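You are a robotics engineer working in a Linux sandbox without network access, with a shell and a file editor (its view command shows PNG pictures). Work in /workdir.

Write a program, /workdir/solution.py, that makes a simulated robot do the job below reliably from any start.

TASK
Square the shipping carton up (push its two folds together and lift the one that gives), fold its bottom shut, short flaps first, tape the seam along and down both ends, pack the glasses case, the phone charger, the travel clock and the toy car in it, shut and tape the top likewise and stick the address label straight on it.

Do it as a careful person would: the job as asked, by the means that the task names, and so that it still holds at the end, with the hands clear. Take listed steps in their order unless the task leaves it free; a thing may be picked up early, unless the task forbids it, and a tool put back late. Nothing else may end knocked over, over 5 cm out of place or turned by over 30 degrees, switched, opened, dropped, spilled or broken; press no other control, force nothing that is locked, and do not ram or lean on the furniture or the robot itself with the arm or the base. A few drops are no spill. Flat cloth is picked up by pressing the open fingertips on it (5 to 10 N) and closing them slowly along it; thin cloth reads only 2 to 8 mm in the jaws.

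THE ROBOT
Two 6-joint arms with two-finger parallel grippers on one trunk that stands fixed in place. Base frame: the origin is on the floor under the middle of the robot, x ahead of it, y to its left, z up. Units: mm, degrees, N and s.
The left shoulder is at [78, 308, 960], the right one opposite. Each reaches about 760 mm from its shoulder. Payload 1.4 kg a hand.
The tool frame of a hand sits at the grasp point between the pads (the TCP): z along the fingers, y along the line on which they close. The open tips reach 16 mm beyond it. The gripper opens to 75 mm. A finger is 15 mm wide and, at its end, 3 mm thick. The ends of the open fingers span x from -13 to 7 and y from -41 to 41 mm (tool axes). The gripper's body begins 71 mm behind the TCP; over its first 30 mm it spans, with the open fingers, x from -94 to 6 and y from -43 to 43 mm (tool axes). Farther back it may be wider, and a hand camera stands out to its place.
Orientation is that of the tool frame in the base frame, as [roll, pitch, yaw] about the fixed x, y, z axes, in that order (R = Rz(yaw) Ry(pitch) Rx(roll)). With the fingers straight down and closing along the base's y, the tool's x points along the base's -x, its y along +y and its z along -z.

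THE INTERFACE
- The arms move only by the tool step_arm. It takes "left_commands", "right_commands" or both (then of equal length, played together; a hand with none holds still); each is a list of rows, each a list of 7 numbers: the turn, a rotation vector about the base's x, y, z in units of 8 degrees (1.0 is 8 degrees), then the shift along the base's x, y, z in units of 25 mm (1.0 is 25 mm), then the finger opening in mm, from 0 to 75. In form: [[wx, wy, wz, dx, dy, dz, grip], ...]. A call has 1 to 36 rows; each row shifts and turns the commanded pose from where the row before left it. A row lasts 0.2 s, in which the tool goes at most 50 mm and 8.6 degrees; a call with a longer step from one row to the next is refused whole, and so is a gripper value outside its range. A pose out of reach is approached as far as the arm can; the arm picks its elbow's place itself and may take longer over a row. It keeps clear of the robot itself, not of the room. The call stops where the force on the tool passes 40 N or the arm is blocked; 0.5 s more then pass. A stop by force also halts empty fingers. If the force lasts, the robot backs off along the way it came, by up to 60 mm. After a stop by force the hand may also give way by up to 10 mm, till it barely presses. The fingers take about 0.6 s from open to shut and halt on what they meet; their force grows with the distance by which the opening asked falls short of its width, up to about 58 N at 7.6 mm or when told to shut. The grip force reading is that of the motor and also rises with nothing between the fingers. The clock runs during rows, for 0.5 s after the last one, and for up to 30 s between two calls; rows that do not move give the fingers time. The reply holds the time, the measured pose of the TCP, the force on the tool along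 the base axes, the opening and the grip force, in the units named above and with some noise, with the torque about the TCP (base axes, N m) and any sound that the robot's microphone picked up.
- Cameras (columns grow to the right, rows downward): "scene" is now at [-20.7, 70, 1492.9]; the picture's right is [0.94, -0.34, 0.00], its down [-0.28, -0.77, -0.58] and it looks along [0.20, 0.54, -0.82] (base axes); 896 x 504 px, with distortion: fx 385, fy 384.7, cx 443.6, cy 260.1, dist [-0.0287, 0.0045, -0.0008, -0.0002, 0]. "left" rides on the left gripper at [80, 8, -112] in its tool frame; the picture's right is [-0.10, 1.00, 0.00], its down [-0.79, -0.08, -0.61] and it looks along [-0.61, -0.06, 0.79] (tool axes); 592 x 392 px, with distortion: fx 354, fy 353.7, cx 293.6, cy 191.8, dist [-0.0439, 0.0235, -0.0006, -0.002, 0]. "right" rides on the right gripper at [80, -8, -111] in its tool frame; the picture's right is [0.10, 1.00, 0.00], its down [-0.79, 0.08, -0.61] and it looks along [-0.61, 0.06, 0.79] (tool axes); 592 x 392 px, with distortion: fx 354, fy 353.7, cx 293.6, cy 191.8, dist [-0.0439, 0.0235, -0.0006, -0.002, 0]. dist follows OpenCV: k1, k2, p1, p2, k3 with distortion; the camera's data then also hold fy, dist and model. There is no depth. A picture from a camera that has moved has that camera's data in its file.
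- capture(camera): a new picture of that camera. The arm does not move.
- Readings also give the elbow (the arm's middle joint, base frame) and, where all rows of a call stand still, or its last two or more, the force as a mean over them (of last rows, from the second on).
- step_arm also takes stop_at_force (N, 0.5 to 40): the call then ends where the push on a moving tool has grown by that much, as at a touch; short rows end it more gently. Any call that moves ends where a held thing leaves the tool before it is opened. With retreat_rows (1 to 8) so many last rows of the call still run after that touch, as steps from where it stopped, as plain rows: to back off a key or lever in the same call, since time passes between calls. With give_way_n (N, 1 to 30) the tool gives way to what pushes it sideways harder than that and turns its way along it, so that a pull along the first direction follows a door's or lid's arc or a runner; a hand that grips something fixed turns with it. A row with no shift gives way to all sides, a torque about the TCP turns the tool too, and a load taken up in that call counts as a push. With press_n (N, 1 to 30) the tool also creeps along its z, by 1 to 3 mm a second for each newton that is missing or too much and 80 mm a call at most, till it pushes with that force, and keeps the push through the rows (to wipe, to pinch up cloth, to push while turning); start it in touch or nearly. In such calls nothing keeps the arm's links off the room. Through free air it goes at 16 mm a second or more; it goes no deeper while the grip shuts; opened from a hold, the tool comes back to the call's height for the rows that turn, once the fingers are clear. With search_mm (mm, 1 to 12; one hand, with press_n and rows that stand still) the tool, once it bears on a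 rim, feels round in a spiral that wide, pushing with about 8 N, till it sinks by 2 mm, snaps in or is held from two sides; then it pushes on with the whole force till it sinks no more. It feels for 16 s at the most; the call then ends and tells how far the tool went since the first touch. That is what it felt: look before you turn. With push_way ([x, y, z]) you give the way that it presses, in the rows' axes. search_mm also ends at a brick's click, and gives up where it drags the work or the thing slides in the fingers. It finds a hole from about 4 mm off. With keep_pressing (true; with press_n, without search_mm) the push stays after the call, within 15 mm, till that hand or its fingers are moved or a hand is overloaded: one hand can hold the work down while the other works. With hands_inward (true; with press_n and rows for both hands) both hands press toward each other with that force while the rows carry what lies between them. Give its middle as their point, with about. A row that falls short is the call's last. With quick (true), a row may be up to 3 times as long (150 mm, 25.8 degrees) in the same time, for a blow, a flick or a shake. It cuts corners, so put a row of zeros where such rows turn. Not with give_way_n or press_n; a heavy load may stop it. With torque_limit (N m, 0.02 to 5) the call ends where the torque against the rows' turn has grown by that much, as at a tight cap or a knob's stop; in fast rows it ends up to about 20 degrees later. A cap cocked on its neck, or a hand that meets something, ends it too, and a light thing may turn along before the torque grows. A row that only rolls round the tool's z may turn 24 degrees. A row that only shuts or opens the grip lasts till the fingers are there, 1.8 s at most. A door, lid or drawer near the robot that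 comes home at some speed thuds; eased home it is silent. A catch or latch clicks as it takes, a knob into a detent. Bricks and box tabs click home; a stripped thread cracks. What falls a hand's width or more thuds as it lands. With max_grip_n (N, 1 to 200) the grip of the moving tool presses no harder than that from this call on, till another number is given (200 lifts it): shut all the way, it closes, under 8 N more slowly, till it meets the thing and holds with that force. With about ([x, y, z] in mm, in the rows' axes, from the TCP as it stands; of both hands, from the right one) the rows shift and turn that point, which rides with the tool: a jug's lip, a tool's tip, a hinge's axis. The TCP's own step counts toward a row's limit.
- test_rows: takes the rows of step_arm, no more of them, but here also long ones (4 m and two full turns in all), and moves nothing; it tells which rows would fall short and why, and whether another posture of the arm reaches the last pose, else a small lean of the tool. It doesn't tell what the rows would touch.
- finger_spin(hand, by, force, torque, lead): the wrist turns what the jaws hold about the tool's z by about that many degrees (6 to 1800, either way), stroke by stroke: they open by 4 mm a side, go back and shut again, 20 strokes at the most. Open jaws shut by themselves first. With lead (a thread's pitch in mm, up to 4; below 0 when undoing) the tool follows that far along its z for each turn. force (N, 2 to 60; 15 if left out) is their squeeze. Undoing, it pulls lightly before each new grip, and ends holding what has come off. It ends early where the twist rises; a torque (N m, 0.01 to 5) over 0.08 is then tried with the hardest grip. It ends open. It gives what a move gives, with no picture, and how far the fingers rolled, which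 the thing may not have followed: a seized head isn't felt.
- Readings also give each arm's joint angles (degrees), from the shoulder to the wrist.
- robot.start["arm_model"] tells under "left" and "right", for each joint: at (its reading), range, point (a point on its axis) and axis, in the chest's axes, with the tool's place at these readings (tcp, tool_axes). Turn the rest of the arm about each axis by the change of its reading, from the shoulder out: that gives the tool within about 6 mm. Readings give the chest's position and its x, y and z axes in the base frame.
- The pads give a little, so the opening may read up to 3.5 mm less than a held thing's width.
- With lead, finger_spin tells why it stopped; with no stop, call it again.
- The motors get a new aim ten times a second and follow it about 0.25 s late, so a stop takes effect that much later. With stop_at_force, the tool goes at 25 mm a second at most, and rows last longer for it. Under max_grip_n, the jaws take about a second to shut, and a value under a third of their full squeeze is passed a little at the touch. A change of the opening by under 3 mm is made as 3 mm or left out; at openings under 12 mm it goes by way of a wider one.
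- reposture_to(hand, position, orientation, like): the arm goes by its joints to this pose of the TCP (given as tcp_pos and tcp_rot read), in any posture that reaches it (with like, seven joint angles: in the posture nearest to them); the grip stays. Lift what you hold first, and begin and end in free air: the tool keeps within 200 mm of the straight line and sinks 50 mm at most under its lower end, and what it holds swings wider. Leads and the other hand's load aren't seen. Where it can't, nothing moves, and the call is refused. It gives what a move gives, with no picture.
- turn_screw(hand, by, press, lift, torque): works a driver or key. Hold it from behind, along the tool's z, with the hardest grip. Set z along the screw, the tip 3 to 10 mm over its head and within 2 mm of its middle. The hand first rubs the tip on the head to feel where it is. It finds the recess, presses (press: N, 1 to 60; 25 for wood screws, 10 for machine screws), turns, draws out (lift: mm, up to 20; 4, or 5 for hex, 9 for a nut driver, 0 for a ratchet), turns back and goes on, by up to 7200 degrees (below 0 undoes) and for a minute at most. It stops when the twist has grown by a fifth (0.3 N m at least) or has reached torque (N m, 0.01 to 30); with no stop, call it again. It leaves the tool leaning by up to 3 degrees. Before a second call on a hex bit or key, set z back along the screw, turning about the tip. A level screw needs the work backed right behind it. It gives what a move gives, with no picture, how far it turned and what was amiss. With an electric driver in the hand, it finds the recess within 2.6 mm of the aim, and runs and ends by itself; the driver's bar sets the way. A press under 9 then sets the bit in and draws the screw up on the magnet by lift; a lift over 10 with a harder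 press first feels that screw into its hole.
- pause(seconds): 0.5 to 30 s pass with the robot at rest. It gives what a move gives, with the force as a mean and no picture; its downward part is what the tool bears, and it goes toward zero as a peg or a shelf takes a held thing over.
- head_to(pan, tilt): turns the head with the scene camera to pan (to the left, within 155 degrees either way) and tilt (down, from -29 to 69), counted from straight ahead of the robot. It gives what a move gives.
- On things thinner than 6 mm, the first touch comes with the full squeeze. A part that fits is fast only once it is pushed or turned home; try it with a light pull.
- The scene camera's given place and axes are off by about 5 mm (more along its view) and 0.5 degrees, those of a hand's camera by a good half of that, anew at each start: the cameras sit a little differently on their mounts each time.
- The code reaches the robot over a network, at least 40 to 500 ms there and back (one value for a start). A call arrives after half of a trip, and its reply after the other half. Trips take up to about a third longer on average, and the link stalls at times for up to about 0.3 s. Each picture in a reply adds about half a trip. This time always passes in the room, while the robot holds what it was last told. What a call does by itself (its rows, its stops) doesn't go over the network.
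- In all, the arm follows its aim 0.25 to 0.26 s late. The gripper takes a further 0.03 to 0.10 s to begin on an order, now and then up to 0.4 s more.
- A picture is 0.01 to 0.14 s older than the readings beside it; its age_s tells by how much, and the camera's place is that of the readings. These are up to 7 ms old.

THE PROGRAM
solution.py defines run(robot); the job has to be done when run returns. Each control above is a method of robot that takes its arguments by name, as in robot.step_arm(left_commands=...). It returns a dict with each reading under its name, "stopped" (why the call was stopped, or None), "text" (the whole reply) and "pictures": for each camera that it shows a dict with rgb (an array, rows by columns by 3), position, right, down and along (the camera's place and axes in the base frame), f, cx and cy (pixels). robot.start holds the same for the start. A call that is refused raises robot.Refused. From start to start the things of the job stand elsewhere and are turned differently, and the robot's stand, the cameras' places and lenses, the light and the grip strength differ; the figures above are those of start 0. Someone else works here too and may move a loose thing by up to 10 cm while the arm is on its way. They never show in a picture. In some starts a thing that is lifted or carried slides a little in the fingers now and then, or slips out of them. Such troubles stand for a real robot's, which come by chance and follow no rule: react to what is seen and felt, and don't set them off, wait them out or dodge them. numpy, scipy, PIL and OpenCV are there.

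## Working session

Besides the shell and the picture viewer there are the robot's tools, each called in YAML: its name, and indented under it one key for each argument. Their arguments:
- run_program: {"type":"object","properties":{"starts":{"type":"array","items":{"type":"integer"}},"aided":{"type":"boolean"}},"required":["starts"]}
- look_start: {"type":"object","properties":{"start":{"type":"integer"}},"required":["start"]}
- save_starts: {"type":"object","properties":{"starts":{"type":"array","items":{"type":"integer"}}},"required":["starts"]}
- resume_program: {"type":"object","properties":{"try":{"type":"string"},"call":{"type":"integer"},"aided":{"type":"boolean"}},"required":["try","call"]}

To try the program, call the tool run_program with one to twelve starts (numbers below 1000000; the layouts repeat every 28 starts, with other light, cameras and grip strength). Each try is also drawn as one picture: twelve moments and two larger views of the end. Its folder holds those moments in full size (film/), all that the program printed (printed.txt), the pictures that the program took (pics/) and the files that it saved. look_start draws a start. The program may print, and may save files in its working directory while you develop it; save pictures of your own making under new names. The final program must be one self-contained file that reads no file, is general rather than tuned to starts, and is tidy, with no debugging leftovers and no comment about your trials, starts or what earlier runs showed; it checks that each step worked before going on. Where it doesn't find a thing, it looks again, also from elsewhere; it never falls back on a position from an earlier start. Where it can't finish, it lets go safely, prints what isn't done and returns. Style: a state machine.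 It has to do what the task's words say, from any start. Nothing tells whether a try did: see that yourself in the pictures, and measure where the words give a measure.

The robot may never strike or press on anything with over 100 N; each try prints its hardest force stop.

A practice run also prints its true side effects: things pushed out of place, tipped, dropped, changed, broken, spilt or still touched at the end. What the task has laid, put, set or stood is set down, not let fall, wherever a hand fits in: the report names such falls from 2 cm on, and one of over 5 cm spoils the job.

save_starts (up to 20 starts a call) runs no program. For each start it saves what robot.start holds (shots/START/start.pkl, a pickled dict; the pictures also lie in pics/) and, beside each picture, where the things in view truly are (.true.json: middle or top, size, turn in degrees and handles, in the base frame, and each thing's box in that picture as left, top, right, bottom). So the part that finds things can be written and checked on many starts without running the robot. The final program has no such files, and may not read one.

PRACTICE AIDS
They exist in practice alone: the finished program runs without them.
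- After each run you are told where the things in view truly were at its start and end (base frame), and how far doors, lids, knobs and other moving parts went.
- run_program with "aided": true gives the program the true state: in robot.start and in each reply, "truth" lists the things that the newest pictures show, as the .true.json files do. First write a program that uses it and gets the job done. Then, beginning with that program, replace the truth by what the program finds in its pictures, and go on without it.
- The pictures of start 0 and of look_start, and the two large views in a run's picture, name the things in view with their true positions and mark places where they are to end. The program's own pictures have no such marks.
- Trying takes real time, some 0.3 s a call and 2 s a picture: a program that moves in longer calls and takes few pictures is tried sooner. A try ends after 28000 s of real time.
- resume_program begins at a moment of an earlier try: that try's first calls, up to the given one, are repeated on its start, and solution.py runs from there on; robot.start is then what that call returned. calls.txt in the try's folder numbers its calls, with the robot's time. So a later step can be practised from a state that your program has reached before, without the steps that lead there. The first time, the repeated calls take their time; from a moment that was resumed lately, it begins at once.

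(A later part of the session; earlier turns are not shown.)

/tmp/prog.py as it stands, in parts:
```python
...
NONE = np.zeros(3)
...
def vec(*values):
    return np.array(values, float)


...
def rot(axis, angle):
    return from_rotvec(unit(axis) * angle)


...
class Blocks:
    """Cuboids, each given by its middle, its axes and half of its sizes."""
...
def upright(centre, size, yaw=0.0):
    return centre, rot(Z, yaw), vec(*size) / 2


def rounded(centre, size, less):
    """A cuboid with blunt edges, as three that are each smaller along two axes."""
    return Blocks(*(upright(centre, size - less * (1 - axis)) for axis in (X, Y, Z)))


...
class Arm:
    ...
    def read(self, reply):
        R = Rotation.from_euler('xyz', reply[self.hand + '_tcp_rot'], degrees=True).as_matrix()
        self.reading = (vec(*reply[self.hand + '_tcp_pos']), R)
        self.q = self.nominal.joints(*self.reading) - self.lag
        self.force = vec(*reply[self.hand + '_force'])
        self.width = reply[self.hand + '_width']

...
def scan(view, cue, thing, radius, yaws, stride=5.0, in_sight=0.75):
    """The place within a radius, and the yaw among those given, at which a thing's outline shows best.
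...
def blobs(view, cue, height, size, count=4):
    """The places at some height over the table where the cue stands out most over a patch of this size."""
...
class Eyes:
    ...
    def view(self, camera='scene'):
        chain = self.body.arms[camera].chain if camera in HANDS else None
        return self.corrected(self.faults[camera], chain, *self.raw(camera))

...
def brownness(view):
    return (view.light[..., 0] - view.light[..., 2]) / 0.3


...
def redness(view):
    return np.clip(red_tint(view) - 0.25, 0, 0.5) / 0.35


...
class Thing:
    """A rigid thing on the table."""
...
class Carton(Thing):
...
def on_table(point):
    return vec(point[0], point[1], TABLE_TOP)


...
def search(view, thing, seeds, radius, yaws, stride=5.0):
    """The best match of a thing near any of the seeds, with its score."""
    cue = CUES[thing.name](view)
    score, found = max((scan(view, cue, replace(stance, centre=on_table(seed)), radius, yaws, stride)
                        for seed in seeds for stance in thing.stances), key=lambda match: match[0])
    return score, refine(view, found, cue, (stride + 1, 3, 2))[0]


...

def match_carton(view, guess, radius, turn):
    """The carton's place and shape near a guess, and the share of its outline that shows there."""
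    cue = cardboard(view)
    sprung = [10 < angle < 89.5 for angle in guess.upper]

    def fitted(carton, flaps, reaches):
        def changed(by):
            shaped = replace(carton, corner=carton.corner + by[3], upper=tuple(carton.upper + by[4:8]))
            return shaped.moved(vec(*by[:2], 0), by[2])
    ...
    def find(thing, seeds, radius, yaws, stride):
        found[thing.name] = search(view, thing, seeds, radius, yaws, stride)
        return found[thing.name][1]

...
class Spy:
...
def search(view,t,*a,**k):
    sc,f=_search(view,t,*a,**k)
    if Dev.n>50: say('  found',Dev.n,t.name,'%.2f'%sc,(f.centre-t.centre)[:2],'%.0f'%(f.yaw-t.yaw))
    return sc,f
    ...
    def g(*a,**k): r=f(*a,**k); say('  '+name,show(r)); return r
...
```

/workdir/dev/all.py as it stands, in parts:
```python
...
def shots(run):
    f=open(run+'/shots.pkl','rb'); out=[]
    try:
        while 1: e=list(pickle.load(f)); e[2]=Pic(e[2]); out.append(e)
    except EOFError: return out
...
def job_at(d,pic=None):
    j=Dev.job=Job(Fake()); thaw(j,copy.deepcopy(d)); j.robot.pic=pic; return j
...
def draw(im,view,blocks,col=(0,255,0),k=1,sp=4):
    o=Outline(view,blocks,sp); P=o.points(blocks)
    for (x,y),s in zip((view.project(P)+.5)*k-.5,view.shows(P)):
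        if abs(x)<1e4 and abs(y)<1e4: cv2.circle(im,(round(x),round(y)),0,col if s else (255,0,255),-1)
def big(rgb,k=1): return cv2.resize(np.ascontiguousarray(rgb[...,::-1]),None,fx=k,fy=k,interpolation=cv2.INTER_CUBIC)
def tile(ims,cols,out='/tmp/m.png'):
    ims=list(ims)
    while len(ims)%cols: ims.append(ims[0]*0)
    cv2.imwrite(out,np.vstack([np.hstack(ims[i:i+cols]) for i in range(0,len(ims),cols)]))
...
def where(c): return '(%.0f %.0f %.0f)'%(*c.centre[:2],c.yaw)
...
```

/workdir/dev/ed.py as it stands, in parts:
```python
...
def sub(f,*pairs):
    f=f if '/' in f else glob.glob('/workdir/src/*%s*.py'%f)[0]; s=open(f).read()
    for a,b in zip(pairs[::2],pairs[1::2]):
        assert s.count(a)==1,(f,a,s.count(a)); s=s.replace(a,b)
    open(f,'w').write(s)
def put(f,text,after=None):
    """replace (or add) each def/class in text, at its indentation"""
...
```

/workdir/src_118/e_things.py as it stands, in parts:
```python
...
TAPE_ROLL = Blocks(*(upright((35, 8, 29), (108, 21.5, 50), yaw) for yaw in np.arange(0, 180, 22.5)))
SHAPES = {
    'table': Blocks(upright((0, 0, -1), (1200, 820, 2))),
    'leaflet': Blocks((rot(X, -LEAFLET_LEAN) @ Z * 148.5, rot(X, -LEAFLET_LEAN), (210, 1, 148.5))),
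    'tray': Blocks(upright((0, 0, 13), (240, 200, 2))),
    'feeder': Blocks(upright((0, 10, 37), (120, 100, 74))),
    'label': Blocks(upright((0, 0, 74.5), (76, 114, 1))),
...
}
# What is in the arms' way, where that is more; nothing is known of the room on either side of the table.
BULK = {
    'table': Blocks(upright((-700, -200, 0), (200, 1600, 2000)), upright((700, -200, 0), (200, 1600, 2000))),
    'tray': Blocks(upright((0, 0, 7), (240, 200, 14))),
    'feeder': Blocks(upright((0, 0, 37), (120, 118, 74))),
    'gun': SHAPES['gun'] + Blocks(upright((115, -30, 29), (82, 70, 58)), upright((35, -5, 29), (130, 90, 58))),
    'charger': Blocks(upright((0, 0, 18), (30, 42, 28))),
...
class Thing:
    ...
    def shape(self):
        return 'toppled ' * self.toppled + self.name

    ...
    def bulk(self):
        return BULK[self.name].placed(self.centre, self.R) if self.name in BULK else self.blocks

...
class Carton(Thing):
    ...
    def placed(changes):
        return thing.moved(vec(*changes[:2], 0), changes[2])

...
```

```bash
cd /workdir && sed -n 1,215p src/d_sight.py
```

```text
# ---------------------------------------------------------------- sight

class View:
    """A picture, its camera's place, and the parts of the robot that hide some of it."""

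    def __init__(self, picture, screens):
        self.light = np.log(cv2.GaussianBlur(np.asarray(picture['rgb'], np.float32), (0, 0), 0.7) + 8)
        self.p = vec(*picture['position'])
        self.R = axes(vec(*picture['along']), vec(*picture['right']))
        self.K = np.array([[picture['f'], 0, picture['cx']], [0, picture.get('fy', picture['f']), picture['cy']],
                           [0, 0, 1]], float)
        self.distortion = vec(*picture.get('dist', [0] * 5))
        self.screens = screens[(screens[:, :3] - self.p) @ self.R[:, 2] > 40 + screens[:, 3]]

    def moved(self, shift, turn):
        """The same view from a camera shifted and turned; what hides things near the camera goes along."""
        view = copy.copy(self)
        view.p, view.R = self.p + shift, turn @ self.R
        view.screens = carried(self.screens - (*self.p, 0), view.p, turn)
        return view

    def project(self, points):
        local = (points - self.p) @ self.R
        depth = np.maximum(local[..., 2], 1)
        x, y = local[..., 0] / depth, local[..., 1] / depth
        square = np.minimum(x * x + y * y, 3)
        k1, k2, p1, p2, k3 = self.distortion
        scale = 1 + square * (k1 + square * (k2 + square * k3)) + 2 * np.clip(p1 * y + p2 * x, -0.1, 0.1)
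        return np.stack([self.K[0, 0] * (x * scale + p2 * square) + self.K[0, 2],
                         self.K[1, 1] * (y * scale + p1 * square) + self.K[1, 2]], axis=-1)

    def shows(self, points, margin=0.03):
        """Which points are in the picture and not behind the robot."""
        pixels, distance = self.project(points), norm(points - self.p)
        centres = self.screens[:, :3] - self.p
        along = np.clip(unit(points - self.p) @ centres.T, 0, distance[..., None])
        aside = dot(centres, centres) - 2 * along * (unit(points - self.p) @ centres.T) + along ** 2
        hidden = (aside < (self.screens[:, 3] + margin * norm(centres)) ** 2).any(axis=-1)
        return ~hidden & (pixels > 3).all(axis=-1) & (pixels < vec(*self.light.shape[1::-1]) - 4).all(axis=-1)

    def hidden(self):
        """A mask of the pixels that the robot may hide."""
        mask = np.zeros(self.light.shape[:2], np.uint8)
        for *centre, radius in self.screens:
            ring = axes(centre - self.p, Y)[:, :2] @ [cos(np.arange(0, 360, 30)), sin(np.arange(0, 360, 30))]
            rim = centre + ring.T * (radius + 0.025 * norm(centre - self.p))
            cv2.fillPoly(mask, [self.project(rim).astype(np.int32)], 1)
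        return mask > 0


def sample(image, pixels):
    """An image's values at these pixels, with its channels last."""
    flat = pixels.reshape(-1, pixels.shape[-2], 2).astype(np.float32)
    parts = [cv2.remap(image, flat[k:k + 30000], None, cv2.INTER_LINEAR, borderMode=cv2.BORDER_REPLICATE)
             for k in range(0, len(flat), 30000)]
    return np.concatenate(parts).reshape(pixels.shape[:-1] + (-1,))


def contrast(inside, outside):
    """With one channel, how much higher the inside is; with more, how much it differs."""
    step = inside - outside
    return step[..., 0] if step.shape[-1] == 1 else norm(step)


class Outline:
    """Points on those edges of some blocks that a view shows against something farther off."""

    def __init__(self, view, blocks, spacing, covers=Blocks()):
        index, local, along = blocks.edge_points(spacing)
        points = blocks.world(index, local)
        rays, distance = unit(points - view.p), norm(points - view.p)
        aside = unit(cross(rays, blocks.world(index, local + along) - points))
        one, other = (blocks.depths(view.p, unit(rays + sign * aside / distance[:, None])) - distance
                      for sign in (0.3, -0.3))
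        keep = (np.minimum(one, other) > -4) & (np.minimum(one, other) < 12) & (np.maximum(one, other) > 25)
        keep &= covers.depths(view.p, rays) > distance - 2
        self.index, self.local, self.along = index[keep], local[keep], along[keep]
        self.outward = (aside * np.sign(one - other)[:, None])[keep]

    def points(self, blocks):
        return blocks.world(self.index, self.local)

    def normals(self, view, blocks):
        """The way out of the outline at each point, in the picture."""
        pixels = view.project(self.points(blocks))
        normals = unit(view.project(blocks.world(self.index, self.local + self.along)) - pixels)[:, ::-1] * (1, -1)
        return normals * np.sign(dot(view.project(self.points(blocks) + self.outward) - pixels, normals))[:, None]


def find_edges(cue, pixels, normals, reach):
    """How far along each normal the clearest edge of the cue lies, and how clear it is."""
    steps = np.arange(-reach - 1.5, reach + 1.6, 0.5)
    profile = sample(cue, pixels[:, None] + normals[:, None] * steps[:, None])
    strength = contrast(profile[:, :-4], profile[:, 4:])
    steps = steps[2:-2]
    best = np.clip((strength * (1 - 0.5 * (steps / (reach + 1)) ** 2)).argmax(axis=1), 1, len(steps) - 2)
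    before, peak, after = (strength[np.arange(len(best)), best + k] for k in (-1, 0, 1))
    between = np.clip(0.5 * (before - after) / np.minimum(before - 2 * peak + after, -1e-6), -1, 1)
    return steps[best] + 0.5 * between, peak


def fit_edges(model, cues, spread, reaches, spacing=6.0, covers=Blocks()):
    """The changes to a model that lay its outlines on the cues' edges, and each view's share of points that fit.

    model(changes) gives a view and some blocks for each cue; spread is how large each change may well be.
    """
    changes = np.zeros(len(spread))
    for reach in reaches:
        scene = model(changes)
        outlines = [Outline(view, blocks, spacing, covers) for view, blocks in scene]
        found = []
        for (view, blocks), outline, cue in zip(scene, outlines, cues):
            points, normals = outline.points(blocks), outline.normals(view, blocks)
            found.append((normals, view.shows(points), *find_edges(cue, view.project(points), normals, reach)))
        normals, shown, offsets, strength = map(np.concatenate, zip(*found))
        places = [dot(normals, np.concatenate([view.project(outline.points(blocks))
                                               for (view, blocks), outline in zip(model(changes + nudge), outlines)]))
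                  for nudge in np.vstack([0 * spread, np.diag(0.01 * spread)])]
        slopes = (places[1:] - places[0]).T / (0.01 * spread)
        step, noise = np.zeros(len(spread)), max(0.6, reach / 4)
        for _ in range(6):
            weights = shown * np.clip(2 * strength - 0.6, 0, 1) / (noise ** 2 + (offsets - slopes @ step) ** 2)
            step = np.linalg.solve((slopes.T * weights) @ slopes + np.diag(spread ** -2.0),
                                   (slopes.T * weights) @ offsets - changes / spread ** 2)
        changes = changes + step
    return changes, [(shown & (abs(offsets) < 1.5) & (strength > 0.4)).sum() / max(shown.sum(), 0.25 * len(shown))
                     for _, shown, offsets, strength in found]


def scan(view, cue, thing, radius, yaws, stride=5.0, in_sight=0.75):
    """The place within a radius, and the yaw among those given, at which a thing's outline shows best.

    Its score is the lower, the further the share of the outline that the robot leaves in sight falls short.
    """
    ticks = np.arange(-(radius // stride), radius // stride + 1) * stride
    shifts = np.stack(np.meshgrid(ticks, ticks, [0]), axis=-1).reshape(-1, 1, 3)
    open_view = 1 - view.hidden().astype(np.float32)
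    best = (-np.inf, thing)
    for yaw in yaws:
        turned = thing.moved(NONE, yaw - thing.yaw)
        blocks = turned.blocks
        outline = Outline(view, blocks, max(7.0, blocks.half.max() / 8))
        points = outline.points(blocks)
        aside = outline.normals(view, blocks) * (1.2 + 0.6 * stride * view.K[0, 0] / norm(thing.centre - view.p))
        pixels = view.project(points + shifts)
        clear = np.clip(contrast(sample(cue, pixels - aside), sample(cue, pixels + aside)), -0.5, 1.3)
        seen = sample(open_view, pixels)[..., 0]
        scores = dot(np.tanh(clear), seen) / np.maximum(seen.sum(axis=1), in_sight * len(points))
        if scores.max() > best[0]:
            best = (scores.max(), turned.moved(shifts[scores.argmax(), 0]))
    return best


def evidence(view, cue, blocks):
    """The length of outline that shows where these blocks have it, less the length that does not.

    Edges that lie on each other in the picture count once.
    """
    outline = Outline(view, blocks, 8.0)
    points = outline.points(blocks)
    pixels = view.project(points)
    strength = find_edges(cue, pixels, outline.normals(view, blocks), 1.5)[1]
    crowding = np.exp(-(norm(pixels - pixels[:, None]) / 6) ** 2).sum(axis=1)
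    return 16 * dot((np.tanh(strength) - 0.55) / crowding, view.shows(points))


def blobs(view, cue, height, size, count=4):
    """The places at some height over the table where the cue stands out most over a patch of this size."""
    grid = np.stack(np.meshgrid(np.arange(-100, 1000, 5.0), np.arange(-900, 900, 5.0), [height]), axis=-1)[:, :, 0]
    pixels = view.project(grid)
    inside = (pixels > 0).all(axis=-1) & (pixels < view.light.shape[1::-1]).all(axis=-1)
    plan = sample(cue, pixels)[..., 0]
    plan = (cv2.GaussianBlur(plan, (0, 0), size / 20) - cv2.GaussianBlur(plan, (0, 0), size / 9)) * inside
    peaks = plan * (plan == cv2.dilate(plan, np.ones((9, 9))))
    return grid.reshape(-1, 3)[np.argsort(-peaks, axis=None)[:count]]


class Eyes:
    """The three cameras, with the faults of their mounts."""

    def __init__(self, robot, body):
        self.robot, self.body = robot, body
        self.faults = {camera: np.zeros(6) for camera in ('scene', *HANDS)}
        self.calibrated = False

    def raw(self, camera):
        """A view placed as the robot reads it, with the posture of the arm that carries the camera."""
        picture = self.robot.capture(camera=camera)['pictures'][camera]
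        arms = self.body.arms
        screens = [arm.nominal.balls(arm.q, arm.width) if hand == camera else arm.balls(arm.q)
                   for hand, arm in arms.items()]
        view = View(picture, np.vstack(screens))
        return (view, arms[camera].reading, arms[camera].q) if camera in arms else (view,)

    @staticmethod
    def corrected(faults, chain, view, reading=None, q=None):
        """A raw view, placed where its camera truly was."""
        shift, turn = NONE, np.eye(3)
        if reading:
            p, R = chain.pose(q)
            turn = R @ reading[1].T
            shift = p + turn @ (view.p - reading[0]) - view.p
        view = view.moved(shift, turn)
        view.p, view.R = view.p + view.R @ faults[:3], view.R @ from_rotvec(faults[3:])
        return view

    def view(self, camera='scene'):
        chain = self.body.arms[camera].chain if camera in HANDS else None
        return self.corrected(self.faults[camera], chain, *self.raw(camera))

    def calibrate(self, shots, thing):
        """Find the faults of arms and cameras from raw views of one thing; tell where it is."""
        arm_spread = [1, 0.4, 0.4, 1.3, 1.8, 2.2, 4, 3, 3, 0.6, 0.5, 2.5, 2.5, 3, 0.25, 0.25, 0.2]
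        spread = vec(*arm_spread, *arm_spread, 5, 5, 8, 0.5, 0.5, 0.5, 15, 15, 3)
```

```bash
cd /workdir && python3 dev/pics.py 118_start129 420 3 278 280:0,290,150 305:0,290,150 319 271 246; cat src/c_plan.py
```

```text
# ---------------------------------------------------------------- planning

AMPLE, ENOUGH, SCANT = 25.0, 12.0, 6.0           # room: more is no better, it is not worth making more, it barely does
# How much nearer than the forearm each ball may come to the work: the fingertips touch it.
LEEWAY = np.r_[np.repeat((99, 99, 22, 17, 15, 14, 14, 14), 2), [12] * (len(HAND_BALLS) + 2), [0] * 7]
GUARDED = [25, 26, 27, 30, 31, 32]               # the balls of wrist and camera


class Ways:
    """The paths that a hand may take: a function of some numbers, and the lowest, best and highest of each."""

    def __init__(self, path, *ranges, load=None, fuss=16, room=AMPLE, limits=Q_HIGH):
        self.path, self.load, self.fuss, self.limits = path, load, fuss, limits
        self.room = np.clip(room, -AMPLE, AMPLE)
        self.low, self.best, self.high = np.array(ranges, float).T

    def draw(self, rng, about, spread):
        reach, count = (self.high - self.low) * spread, min(6 ** len(about), 300)
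        low, high = np.maximum(self.low, about - reach), np.minimum(self.high, about + reach)
        return np.vstack([about, rng.uniform(low, high, (count, len(about)))])

    def oddness(self, numbers):
        return self.fuss * (((numbers - self.best) / (self.high - self.low + 1e-9)) ** 2).sum(axis=1)


@dataclass
class Choice:
    """One of a hand's ways, and the room that it leaves to joint limits, obstacles and the other arm."""
    ways: Ways
    numbers: np.ndarray
    room: float = -1e3
    merit: float = -1e3
    balls: np.ndarray = None

    @property
    def aims(self):
        return self.ways.path(*self.numbers)


def choose(arm, ways, numbers, obstacles, other):
    """The best of some ways, given the other arm's balls at each aim of its path."""
    aims, load = ways.path(*numbers.T[..., None]), ways.load or arm.load
    q = np.stack([np.broadcast_to(arm.joints(aim), (len(numbers), 6)) for aim in aims], axis=1)
    room = np.minimum((q - Q_LOW) * (3, 3, 0.9, 3, 3, 3), (ways.limits - q) * 3).min(axis=(1, 2), initial=ways.room)
    if room.max() < -AMPLE:
        return Choice(ways, numbers[room.argmax()], room.max(), room.max())
    kept = np.argsort(-np.minimum(room + AMPLE * (np.arange(len(room)) == 0), 12), kind='stable')[:50]
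    wrenches = [np.broadcast_to(aim.wrench + load.wrench(aim.R), (len(numbers), 6)) for aim in aims]
    numbers, q, room = numbers[kept], q[kept], room[kept]
    balls = np.stack([arm.balls(q[:, k], aim.grip, load) for k, aim in enumerate(aims)], axis=1)
    # The robot keeps itself clear of where it is told to be, which under a push is not where it is.
    told = arm.nominal.balls(q + arm.give(q, np.stack(wrenches, axis=1)[kept]), 0)[..., GUARDED, :]
    gaps = [(aim.near + TABLE).gaps(balls[:, k, :len(LEEWAY)]) + LEEWAY for k, aim in enumerate(aims)]
    gaps += [obstacles.gaps(balls) + 5 * (balls[..., 3] < 18), TRUNK.gaps(told)]
    balls = np.concatenate([balls, told], axis=-2)
    if other is not None:
        gaps.append(gaps_between(balls, other) - 8)
    room = np.min([room, *(gap.reshape(len(room), -1).min(axis=1) for gap in gaps)], axis=0)
    merit = room - ways.oddness(numbers)
    best = merit.argmax()
    return Choice(ways, numbers[best], room[best], merit[best], balls[best])


def plan(body, obstacles, ways, rounds=10):
    """A choice for each hand that has ways; the hands choose in turn, ever nearer to their last choice.

    Of a list of such ways the best is taken.
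    """
    if isinstance(ways, list):
        return max((plan(body, obstacles, one) for one in ways), key=partial(least, measure='merit'))
    rng = np.random.default_rng(0)
    chosen = {hand: Choice(ways[hand], ways[hand].best) for hand in ways}
    for spread, hand in itertools.product((1, 0.5, 0.2, 1, 0.5, 0.3, 0.2, 0.15, 0.1, 0.06)[:rounds], ways):
        idle = body.arms[OTHER[hand]]
        other = chosen[idle.hand].balls if idle.hand in ways else idle.balls(idle.q)
        numbers = ways[hand].draw(rng, chosen[hand].numbers, spread)
        chosen[hand] = choose(body.arms[hand], ways[hand], numbers, obstacles, other)
        if chosen[hand].balls is None:
            return {hand: chosen[hand]}
    return chosen


def least(chosen, measure='room'):
    return min(getattr(choice, measure) for choice in chosen.values())


def rough_merit(body, obstacles, ways, enough):
    """A quick estimate of the best plan's merit, up to what is enough."""
    best = -np.inf
    for one in ways if isinstance(ways, list) else [ways]:
        if best < enough:
            best = max(best, least(plan(body, obstacles, one, 3), 'merit'))
    return min(best, enough)
```

View /tmp/m.png

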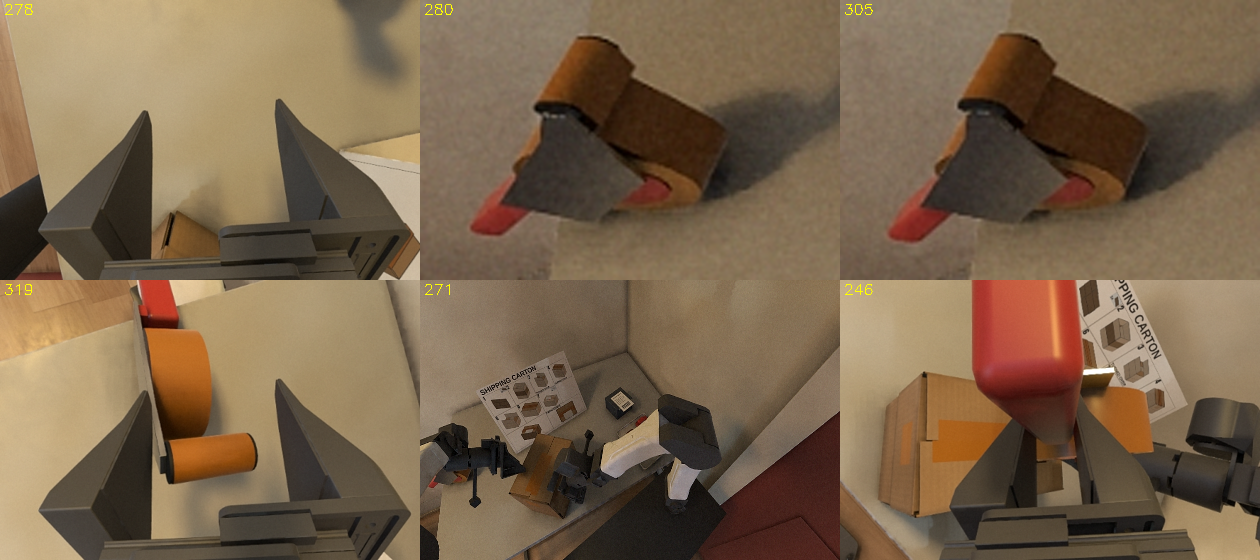

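```bash
cd /workdir && grep -n "toppled\|\.stances\|\.shape\b" src/*.py | cut -c1-170; cat dev/ed.py; grep -n "class Blocks" -A48 src/a_maths.py; grep -n "^def upright\|^def rounded\|^def leaning\|^def axes" -A6 src/a_maths.py; sed -n 240,277p src/d_sight.py
```

```text
src/a_maths.py:125:        return flat.reshape(points.shape[:-1] + (-1, 3)) - np.einsum('bi,bij->bj', self.centre, self.R)
src/a_maths.py:136:        return np.sqrt((beyond ** 2).sum(axis=1).min(axis=0, initial=1e6)).reshape(balls.shape[:-1]) - balls[..., 3]
src/a_maths.py:176:    return np.concatenate([centres, np.broadcast_to(balls[:, 3:], centres.shape[:-1] + (1,))], axis=-1)
src/d_sight.py:39:        return ~hidden & (pixels > 3).all(axis=-1) & (pixels < vec(*self.light.shape[1::-1]) - 4).all(axis=-1)
src/d_sight.py:43:        mask = np.zeros(self.light.shape[:2], np.uint8)
src/d_sight.py:53:    flat = pixels.reshape(-1, pixels.shape[-2], 2).astype(np.float32)
src/d_sight.py:56:    return np.concatenate(parts).reshape(pixels.shape[:-1] + (-1,))
src/d_sight.py:62:    return step[..., 0] if step.shape[-1] == 1 else norm(step)
src/d_sight.py:171:    inside = (pixels > 0).all(axis=-1) & (pixels < view.light.shape[1::-1]).all(axis=-1)
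src/e_things.py:18:    'toppled clock': rounded((0, 0, 18), vec(56, 56, 28), 5),
src/e_things.py:42:    toppled: bool = field(default=False, kw_only=True)
src/e_things.py:50:        return 'toppled ' * self.toppled + self.name
src/e_things.py:55:        stances = (replace(self, toppled=toppled) for toppled in (False, True))
src/e_things.py:56:        return [stance for stance in stances if not stance.toppled or stance.shape in SHAPES]
src/e_things.py:60:        return SHAPES[self.shape].placed(self.centre, self.R)
src/e_things.py:217:                        for seed in seeds for stance in thing.stances), key=lambda match: match[0])
src/f_moves.py:368:    outline = SHAPES[good.shape].balls(10)[:, :3]
src/g_job.py:511:        for shift, lack in ((0, 11), (8, 11), (-8, 11), (0, 36 if good.toppled or self.in_a_row else 16)):
import glob
def sub(f,*pairs):
    f=f if '/' in f else glob.glob('/workdir/src/*%s*.py'%f)[0]; s=open(f).read()
    for a,b in zip(pairs[::2],pairs[1::2]):
        assert s.count(a)==1,(f,a,s.count(a)); s=s.replace(a,b)
    open(f,'w').write(s)
def put(f,text,after=None):
    """replace (or add) each def/class in text, at its indentation"""
    import re
    f=f if '/' in f else glob.glob('/workdir/src/*%s*.py'%f)[0]; L=open(f).read().rstrip('\n').split('\n')
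    N=text.strip('\n').split('\n'); ind=len(N[0])-len(N[0].lstrip())
    def spans(L):
        out={}
        for i,l in enumerate(L):
            m=re.match(' {%d}(def|class) (\\w+)'%ind,l)
            if m:
                a=i
                while a and L[a-1].strip().startswith('@'): a-=1
                b=i+1
                while b<len(L) and (not L[b].strip() or len(L[b])-len(L[b].lstrip())>ind): b+=1
                while not L[b-1].strip(): b-=1
                out.setdefault(m[2],[]).append((a,b))
        return out
    for name,((a,b),) in spans(N).items():
        S=spans(L)
        if name in S: assert len(S[name])==1,name; (c,d),=S[name]; L[c:d]=N[a:b]
        else: d=S[after][-1][1] if after else len(L); L[d:d]=['']*(1 if ind else 2)+N[a:b]
        after=name
    open(f,'w').write('\n'.join(L)+'\n')
104:class Blocks:
105-    """Cuboids, each given by its middle, its axes and half of its sizes."""
106-
107-    def __init__(self, *blocks):
108-        self.centre = np.array([block[0] for block in blocks], float).reshape(-1, 3)
109-        self.R = np.array([block[1] for block in blocks], float).reshape(-1, 3, 3)
110-        self.half = np.array([block[2] for block in blocks], float).reshape(-1, 3)
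111-
112-    def __add__(self, other):
113-        blocks = copy.copy(self)
114-        blocks.centre, blocks.R, blocks.half = (np.concatenate(pair) for pair in (
115-            (self.centre, other.centre), (self.R, other.R), (self.half, other.half)))
116-        return blocks
117-
118-    def placed(self, origin, R):
119-        blocks = copy.copy(self)
120-        blocks.centre, blocks.R = origin + self.centre @ R.T, R @ self.R
121-        return blocks
122-
123-    def local(self, points):
124-        flat = points @ self.R.transpose(1, 0, 2).reshape(3, -1)
125-        return flat.reshape(points.shape[:-1] + (-1, 3)) - np.einsum('bi,bij->bj', self.centre, self.R)
126-
127-    def world(self, index, points):
128-        return self.centre[index] + np.einsum('nij,nj->ni', self.R[index], points)
129-
130-    def gaps(self, balls):
131-        """How far each ball (x, y, z, radius) is from the nearest block."""
132-        points = np.ascontiguousarray(balls[..., :3].reshape(-1, 3).T, np.float32)
133-        local = self.R.transpose(0, 2, 1).astype(np.float32) @ points
134-        local -= np.einsum('bi,bij->bj', self.centre, self.R)[..., None].astype(np.float32)
135-        beyond = np.maximum(abs(local) - self.half[..., None].astype(np.float32), 0)
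136-        return np.sqrt((beyond ** 2).sum(axis=1).min(axis=0, initial=1e6)).reshape(balls.shape[:-1]) - balls[..., 3]
137-
138-    def depths(self, origin, rays):
139-        """How far each ray goes till it meets a block."""
140-        start = self.local(origin)
141-        speed = self.local(origin + rays) - start + 1e-9
142-        near = ((-np.sign(speed) * self.half - start) / speed).max(axis=-1)
143-        far = ((np.sign(speed) * self.half - start) / speed).min(axis=-1)
144-        return np.where((near < far) & (near > 0), near, 1e5).min(axis=-1, initial=1e5)
145-
146-    def edge_points(self, spacing):
147-        """Points along all edges: the block of each, and its place and direction in that block's axes."""
148-        index, points, along = [], [], []
149-        for b, half in enumerate(self.half):
150-            for axis, signs in itertools.product(range(3), itertools.product((-1, 1), repeat=2)):
151-                count = round(2 * half[axis] / spacing)
152-                for k in range(count):
84:def axes(z, x):
85-    """The frame whose z is given and whose x comes nearest to the given one."""
86-    z, x = np.broadcast_arrays(unit(z), x)
87-    y = unit(cross(z, x))
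88-    return np.stack([cross(y, z), y, z], axis=-1)
89-
90-
--
95:def leaning(toward, lean):
96-    """Downward, but for a lean toward a level direction."""
97-    return toward * sin(lean) - Z * cos(lean)
98-
99-
100-def wrench_of(force, lever):
101-    return np.concatenate(np.broadcast_arrays(force, cross(lever, force)), axis=-1)
--
164:def upright(centre, size, yaw=0.0):
165-    return centre, rot(Z, yaw), vec(*size) / 2
166-
167-
168:def rounded(centre, size, less):
169-    """A cuboid with blunt edges, as three that are each smaller along two axes."""
170-    return Blocks(*(upright(centre, size - less * (1 - axis)) for axis in (X, Y, Z)))
171-
172-
173-def carried(balls, p, R):
174-    """Balls given in a tool's axes, with the tool at one pose or many."""

def brownness(view):
    return (view.light[..., 0] - view.light[..., 2]) / 0.3


def red_tint(view):
    tint = view.light[..., 0] - view.light[..., 1]
    return tint - np.median(tint)


def redness(view):
    return np.clip(red_tint(view) - 0.25, 0, 0.5) / 0.35


def leather(view):
    tint = cv2.GaussianBlur(red_tint(view), (0, 0), 1)
    near_red = cv2.dilate((tint > 0.6).astype(np.float32), np.ones((7, 7)))
    return np.clip(tint, 0, 0.3) / 0.2 * (1 - near_red)


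def tealness(view):
    return np.clip(-red_tint(view), 0, 0.5) / 0.3


def whiteness(view):
    return view.light.min(axis=2) / 0.25


def darkness(view):
    return -view.light[..., 0] / 0.6


def colour(view):
    return view.light / 0.25


def cardboard(view):
    return np.dstack([1.4 * brownness(view), view.light[..., 1] / 0.4])
```

```bash
cd /workdir && cat > /tmp/e1.py <<'E'
exec(open('/workdir/dev/ed.py').read())
sub('e_things',"""    'toppled clock': rounded((0, 0, 18), vec(56, 56, 28), 5),
""","",
"""# What is in the arms' way, where""","""# How things may come to rest after a fall: the clock on its face or back, the gun on edge with its side plate toward -y.
TOPPLED = {
    'clock': [rounded((0, 0, 18), vec(56, 56, 28), 5)],
    'gun': [(SHAPES['gun'] + Blocks(upright((140, -48, 29), (26, 30, 50)))).placed(Z * 55 - R @ TAPE_ROLL.centre[0], R)
            for R in (rot(Y, -pitch) @ rot(X, -90) for pitch in (21, 34, 173))],
}
# What is in the arms' way, where""",
"""    toppled: bool = field(default=False, kw_only=True)
""","""    toppled: int = field(default=0, kw_only=True)                    # in which way, if at all
""",
"""        return 'toppled ' * self.toppled + self.name
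""","""        return TOPPLED[self.name][self.toppled - 1] if self.toppled else SHAPES[self.name]
""",
"""        stances = (replace(self, toppled=toppled) for toppled in (False, True))
        return [stance for stance in stances if not stance.toppled or stance.shape in SHAPES]
""","""        return [replace(self, toppled=way) for way in range(1 + len(TOPPLED.get(self.name, ())))]
""",
"return SHAPES[self.shape].placed(self.centre, self.R)","return self.shape.placed(self.centre, self.R)",
"        return BULK[self.name].placed(self.centre, self.R) if self.name in BULK else self.blocks",
"        return BULK[self.name].placed(self.centre, self.R) if self.name in BULK and not self.toppled else self.blocks")
sub('f_moves',"SHAPES[good.shape].balls","good.shape.balls")
E
python3 /tmp/e1.py; sed -n 270,300p src/e_things.py; sed -n 261,300p src/g_job.py; grep -n "^TIP\|^FACES" src/*.py
```

```text
def survey(view):
    """All things on the table as one view shows them, each with the score of its match."""
    found = {}

    def find(thing, seeds, radius, yaws, stride):
        found[thing.name] = search(view, thing, seeds, radius, yaws, stride)
        return found[thing.name][1]

    carton = find(Carton('carton', NONE), blobs(view, brownness(view), 750, 300), 48, range(0, 180, 4), 8)
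    find(Thing('gun', NONE), blobs(view, redness(view), 790, 110, 3), 56, range(0, 360, 8), 8)
    clock = find(Thing('clock', NONE), blobs(view, tealness(view), 780, 50, 3), 15, range(0, 180, 8), 3)
    case = find(Thing('case', NONE), [clock.centre], 160, range(0, 180, 6), 5)
    find(Thing('car', NONE), [clock.centre], 160, range(0, 180, 8), 4)
    tray = find(Thing('tray', NONE), [(clock.centre + case.centre) / 2], 45, range(0, 180, 2), 3)
    find(Thing('charger', NONE), [tray.centre], 110, range(0, 180, 10), 4)
    print_closed = cv2.morphologyEx(whiteness(view), cv2.MORPH_CLOSE, np.ones((5, 5)))
    label = find(Thing('label', NONE), blobs(view, print_closed, 815, 80, 12), 20, range(0, 180, 5), 4)
    find(Thing('feeder', NONE), [label.centre], 36, [label.yaw, label.yaw - 180], 4)
    leaflet = find(Thing('leaflet', NONE), [carton.centre + X * 200], 320, range(-150, -30, 3), 8)
    find(Thing('table', NONE), [leaflet.centre], 120, leaflet.yaw + np.arange(-15, 15), 6)
    found['carton'] = found['carton'][0], min((carton, carton.moved(NONE, -180)), key=lambda c: slot_light(view, c))
    return found


def slot_light(view, carton):
    """How light a view is where a flat carton has its two dark slots."""
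    slots = [carton.flap(1, end).point(0, radius, BOARD / 2, LENGTH / 2 + aside)
             for end in (1, -1) for radius in range(10, 70, 5) for aside in range(-6, 7)]
    return sample(whiteness(view), view.project(np.array(slots))).reshape(-1, 13).min(axis=1).mean()


    def look_round(self):
        """Find all things; turn the head to either side for those that do not show clearly."""
        pan, found = self.robot.start['head pan, tilt'][0], {}
        self.park()
        for aside, tilt in ((0, 52), (-25, 45), (25, 45), (0, 64)):
            self.robot.head_to(pan=pan + aside, tilt=tilt)
            for name, match in survey(self.eyes.view()).items():
                if name not in found or found[name][0] < min(match[0], CONVINCING[name]):
                    found[name] = match
            if all(score >= CONVINCING[name] for name, (score, _) in found.items()):
                break
        self.robot.head_to(pan=pan, tilt=52)
        if found['carton'][0] < CONVINCING['carton']:
            raise Setback('the flat carton is not to be seen')
        self.things = {name: thing for name, (_, thing) in found.items()}

    def find_label(self, carton):
        """The label on the carton's top."""
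        view = self.eyes.view()
        score, label = scan(view, whiteness(view), label_on(carton, 0, 0), 80, carton.yaw + np.arange(45, 136, 2), 3)
        return label if score > 0.6 else None

    def calibrate(self):
        carton, shots = self.things['carton'], [('scene', self.eyes.raw('scene'))]
        for hand in HANDS:
            postures, chosen = self.viewpoints(hand, carton.centre, (250, 370), 45), []
            for _ in range(10):
                unlike = [norm((postures - q) * (1, 1, 1, 1, 1.5, 0.6)) for q in chosen or [postures.mean(axis=0)]]
                chosen.append(postures[np.min(unlike, axis=0).argmax()])
            for q in sorted(chosen, key=lambda q: q[5]):
                self.body.travel(self.obstacles(), **{hand: self.body.arms[hand].posture(q)})
                shots.append((hand, self.eyes.raw(hand)))
            self.park(hand)
        self.make_sure_of('carton')
        self.things['carton'] = self.eyes.calibrate(shots, carton)
        view = self.eyes.view()
        for name in self.things.keys() - {'carton'}:
            thing = self.things[name]
            self.things[name] = search(view, thing, [thing.centre], 30, thing.yaw + vec(-2, 0, 2), 3)[1]
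        self.gun_home = self.things['gun']
src/b_arms.py:9:TIP = vec(0, 0, 16)
src/f_moves.py:10:FACES = -1, 0.01, 1                              # by its sign, which way round a hand is held
```

```bash
cd /workdir && cat > /tmp/e2.py <<'E'
exec(open('/workdir/dev/ed.py').read())
put('e_things','''
def find_gun(view):
    """The best match of the gun anywhere in a view, with its score."""
    return search(view, Thing('gun', NONE), blobs(view, redness(view), 790, 110, 3), 56, range(0, 360, 8), 8)
''',after='match_carton')
sub('e_things',"    find(Thing('gun', NONE), blobs(view, redness(view), 790, 110, 3), 56, range(0, 360, 8), 8)\n","    found['gun'] = find_gun(view)\n")
E
python3 /tmp/e2.py; cat > /tmp/t5.py <<'E'
exec(open('/workdir/dev/all.py').read())
def show(sc,g): return '%.2f %s t%d'%(sc,where(g),g.toppled)
for r,lo,hi in (('118_start129',257,330),('113_start118',279,312),('118_start128',284,310),('094_start63',418,440),('095_start68',583,600),('095_start76',208,230)):
    S=shots('runs/'+r)
    for e in S:
        if lo<e[0]<hi:
            j=job_at(e[3],e[2]); v=j.eyes.view(e[1]); t=time.time(); g=[t for t in e[4] or [] if 'gun' in t['name']]
            sc,f=find_gun(v); t=time.time()-t
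            print(r,e[0],e[1],show(sc,f),'|',show(*search(v,f,[f.centre],21,f.yaw+np.arange(-30,31,6),3)),'%.1fs'%t,g and (g[0]['centre'],g[0]['yaw']),flush=True)
E
python3 /tmp/t5.py
```

```text
118_start129 266 scene 0.47 (382 -426 129) t2 | 0.35 (401 -410 115) t2 2.3s []
118_start129 271 scene 0.28 (-110 -640 77) t3 | 0.26 (-108 -648 83) t2 2.2s ([751.0, 434.0, 781.0], -120.0)
118_start129 276 scene 0.45 (382 -426 129) t2 | 0.33 (400 -411 115) t2 2.5s []
118_start129 278 left 0.30 (322 104 30) t2 | 0.23 (310 94 43) t1 2.6s ([751.0, 434.0, 781.0], -120.0)
118_start129 280 scene 0.43 (394 -414 140) t2 | 0.34 (376 -397 129) t0 2.5s []
118_start129 283 left 0.58 (732 411 241) t2 | 0.58 (732 411 241) t2 2.5s ([751.0, 434.0, 781.0], -120.0)
118_start129 285 scene 0.44 (393 -415 139) t2 | 0.38 (389 -417 133) t3 2.4s []
118_start129 298 scene 0.45 (521 94 181) t2 | 0.36 (518 99 185) t2 2.5s []
118_start129 302 left 0.52 (746 409 243) t2 | 0.53 (746 409 243) t2 2.4s ([749.0, 434.0, 781.0], -118.0)
118_start129 305 scene 0.43 (559 55 181) t2 | 0.34 (559 55 181) t2 2.5s []
118_start129 311 left 0.51 (748 410 243) t2 | 0.38 (747 405 243) t2 2.5s ([749.0, 434.0, 781.0], -118.0)
118_start129 313 scene 0.44 (382 -425 129) t2 | 0.32 (400 -409 115) t2 2.3s []
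118_start129 319 left 0.59 (745 411 243) t2 | 0.53 (745 410 243) t2 2.1s ([749.0, 434.0, 781.0], -118.0)
118_start129 321 scene 0.44 (533 82 182) t2 | 0.35 (517 99 186) t2 2.5s []
118_start129 325 left 0.55 (746 412 64) t3 | 0.52 (746 412 64) t3 2.6s ([749.0, 434.0, 781.0], -117.0)
118_start129 327 scene 0.44 (519 95 181) t2 | 0.34 (517 99 186) t2 2.5s []
113_start118 288 scene 0.75 (813 400 250) t0 | 0.70 (815 396 252) t0 2.6s []
113_start118 291 left 0.55 (821 403 252) t0 | 0.54 (821 403 252) t0 2.5s ([820.0, 407.0, 769.0], -109.0)
113_start118 294 scene 0.75 (812 401 250) t0 | 0.70 (812 401 250) t0 2.7s []
113_start118 296 left 0.52 (827 403 240) t0 | 0.46 (827 403 240) t0 2.5s ([820.0, 407.0, 769.0], -109.0)
113_start118 298 scene 0.74 (812 400 250) t0 | 0.70 (815 397 252) t0 2.5s []
113_start118 302 left 0.59 (822 405 251) t0 | 0.60 (821 405 251) t0 2.6s ([820.0, 407.0, 769.0], -109.0)
113_start118 310 scene 0.76 (813 401 250) t0 | 0.71 (815 397 253) t0 2.4s []
118_start128 293 scene 0.77 (360 501 -3) t0 | 0.70 (360 502 -3) t0 2.3s []
118_start128 298 left 0.75 (364 502 1) t0 | 0.78 (364 504 -4) t0 2.3s ([367.0, 499.0, 769.0], -4.0)
118_start128 303 left 0.73 (362 506 -3) t0 | 0.82 (362 506 -3) t0 2.3s ([367.0, 499.0, 769.0], -4.0)
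118_start128 306 scene 0.56 (359 506 -2) t0 | 0.66 (364 504 -3) t0 2.3s ([367.0, 499.0, 769.0], -4.0)
094_start63 425 scene 0.84 (642 403 285) t0 | 0.81 (642 403 285) t0 2.3s []
094_start63 427 left 0.75 (638 411 287) t0 | 0.61 (638 411 287) t0 2.4s ([622.0, 413.0, 769.0], -76.0)
094_start63 433 scene 0.46 (605 -115 138) t2 | 0.41 (604 -114 139) t2 2.4s ([622.0, 413.0, 769.0], -76.0)
095_start68 592 scene 0.79 (580 225 310) t0 | 0.69 (580 225 310) t0 2.5s []
095_start68 595 left 0.86 (588 230 311) t0 | 0.81 (588 230 311) t0 2.6s ([588.0, 226.0, 769.0], -51.0)
095_start68 598 left 0.73 (581 230 310) t0 | 0.86 (581 230 310) t0 2.5s ([588.0, 226.0, 769.0], -51.0)
095_start76 217 scene 0.77 (638 222 321) t0 | 0.69 (638 222 321) t0 2.4s []
095_start76 221 left 0.63 (642 231 321) t0 | 0.62 (642 231 321) t0 2.5s ([625.0, 236.0, 769.0], -39.0)
095_start76 227 left 0.82 (643 225 320) t0 | 0.73 (643 225 320) t0 2.4s ([625.0, 236.0, 769.0], -39.0)
```

```bash
cd /workdir && cat > /tmp/t5.py <<'E'
exec(open('/workdir/dev/all.py').read())
def show(sc,g): return '%.2f %s t%d'%(sc,where(g),g.toppled)
S=shots('runs/118_start129'); ims=[]
for e in S:
    if e[0] in (266,280,305,283,302,311,319,325):
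        j=job_at(e[3],e[2]); v=j.eyes.view(e[1]); 
        seeds=blobs(v,brownness(v),790,110,4); print(e[0],seeds[:,:2].astype(int).tolist())
        cue=brownness(v); res=[scan(v,cue,replace(s,centre=on_table((746,410))),40,range(0,360,8),6) for s in Thing('gun',NONE).stances]
        print('   ',[show(*r) for r in res])
        im=big(e[2]['rgb']); draw(im,v,max(res,key=lambda r:r[0])[1].blocks,sp=2)
        ims.append(cv2.resize(im if e[1]!='scene' else im[280:400,:180],(420,280)))
tile(ims,3)
E
python3 /tmp/t5.py
```

```text
266 [[475, 115], [830, 425], [720, 375], [430, -445]]
    ['0.31 (722 440 328) t0', '0.38 (770 392 208) t1', '0.70 (758 398 216) t2', '0.39 (770 398 32) t3']
280 [[540, 55], [830, 425], [720, 375], [430, -445]]
    ['0.33 (722 440 328) t0', '0.38 (770 392 208) t1', '0.65 (758 398 216) t2', '0.41 (764 398 24) t3']
283 [[770, 415], [650, 575], [800, 885], [710, 665]]
    ['0.45 (764 446 248) t0', '0.37 (734 410 56) t1', '0.52 (734 410 240) t2', '0.45 (734 410 56) t3']
302 [[750, 385], [740, 335], [805, 110], [945, 265]]
    ['0.46 (770 440 240) t0', '0.37 (752 404 248) t1', '0.51 (746 404 240) t2', '0.48 (752 416 64) t3']
305 [[540, 55], [835, 425], [725, 375], [430, -445]]
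    ['0.33 (782 428 176) t0', '0.36 (776 392 208) t1', '0.66 (758 398 216) t2', '0.39 (758 392 24) t3']
311 [[755, 385], [735, 305], [795, 105], [665, 550]]
    ['0.46 (764 446 232) t0', '0.35 (770 434 72) t1', '0.45 (746 404 240) t2', '0.41 (770 416 72) t3']
319 [[745, 380], [740, 340], [805, 100], [945, 265]]
    ['0.43 (770 440 240) t0', '0.45 (740 410 240) t1', '0.55 (746 410 240) t2', '0.49 (752 416 64) t3']
325 [[750, 385], [740, 340], [800, 110], [945, 265]]
    ['0.43 (770 446 240) t0', '0.38 (752 404 248) t1', '0.47 (752 404 248) t2', '0.58 (746 410 64) t3']
```

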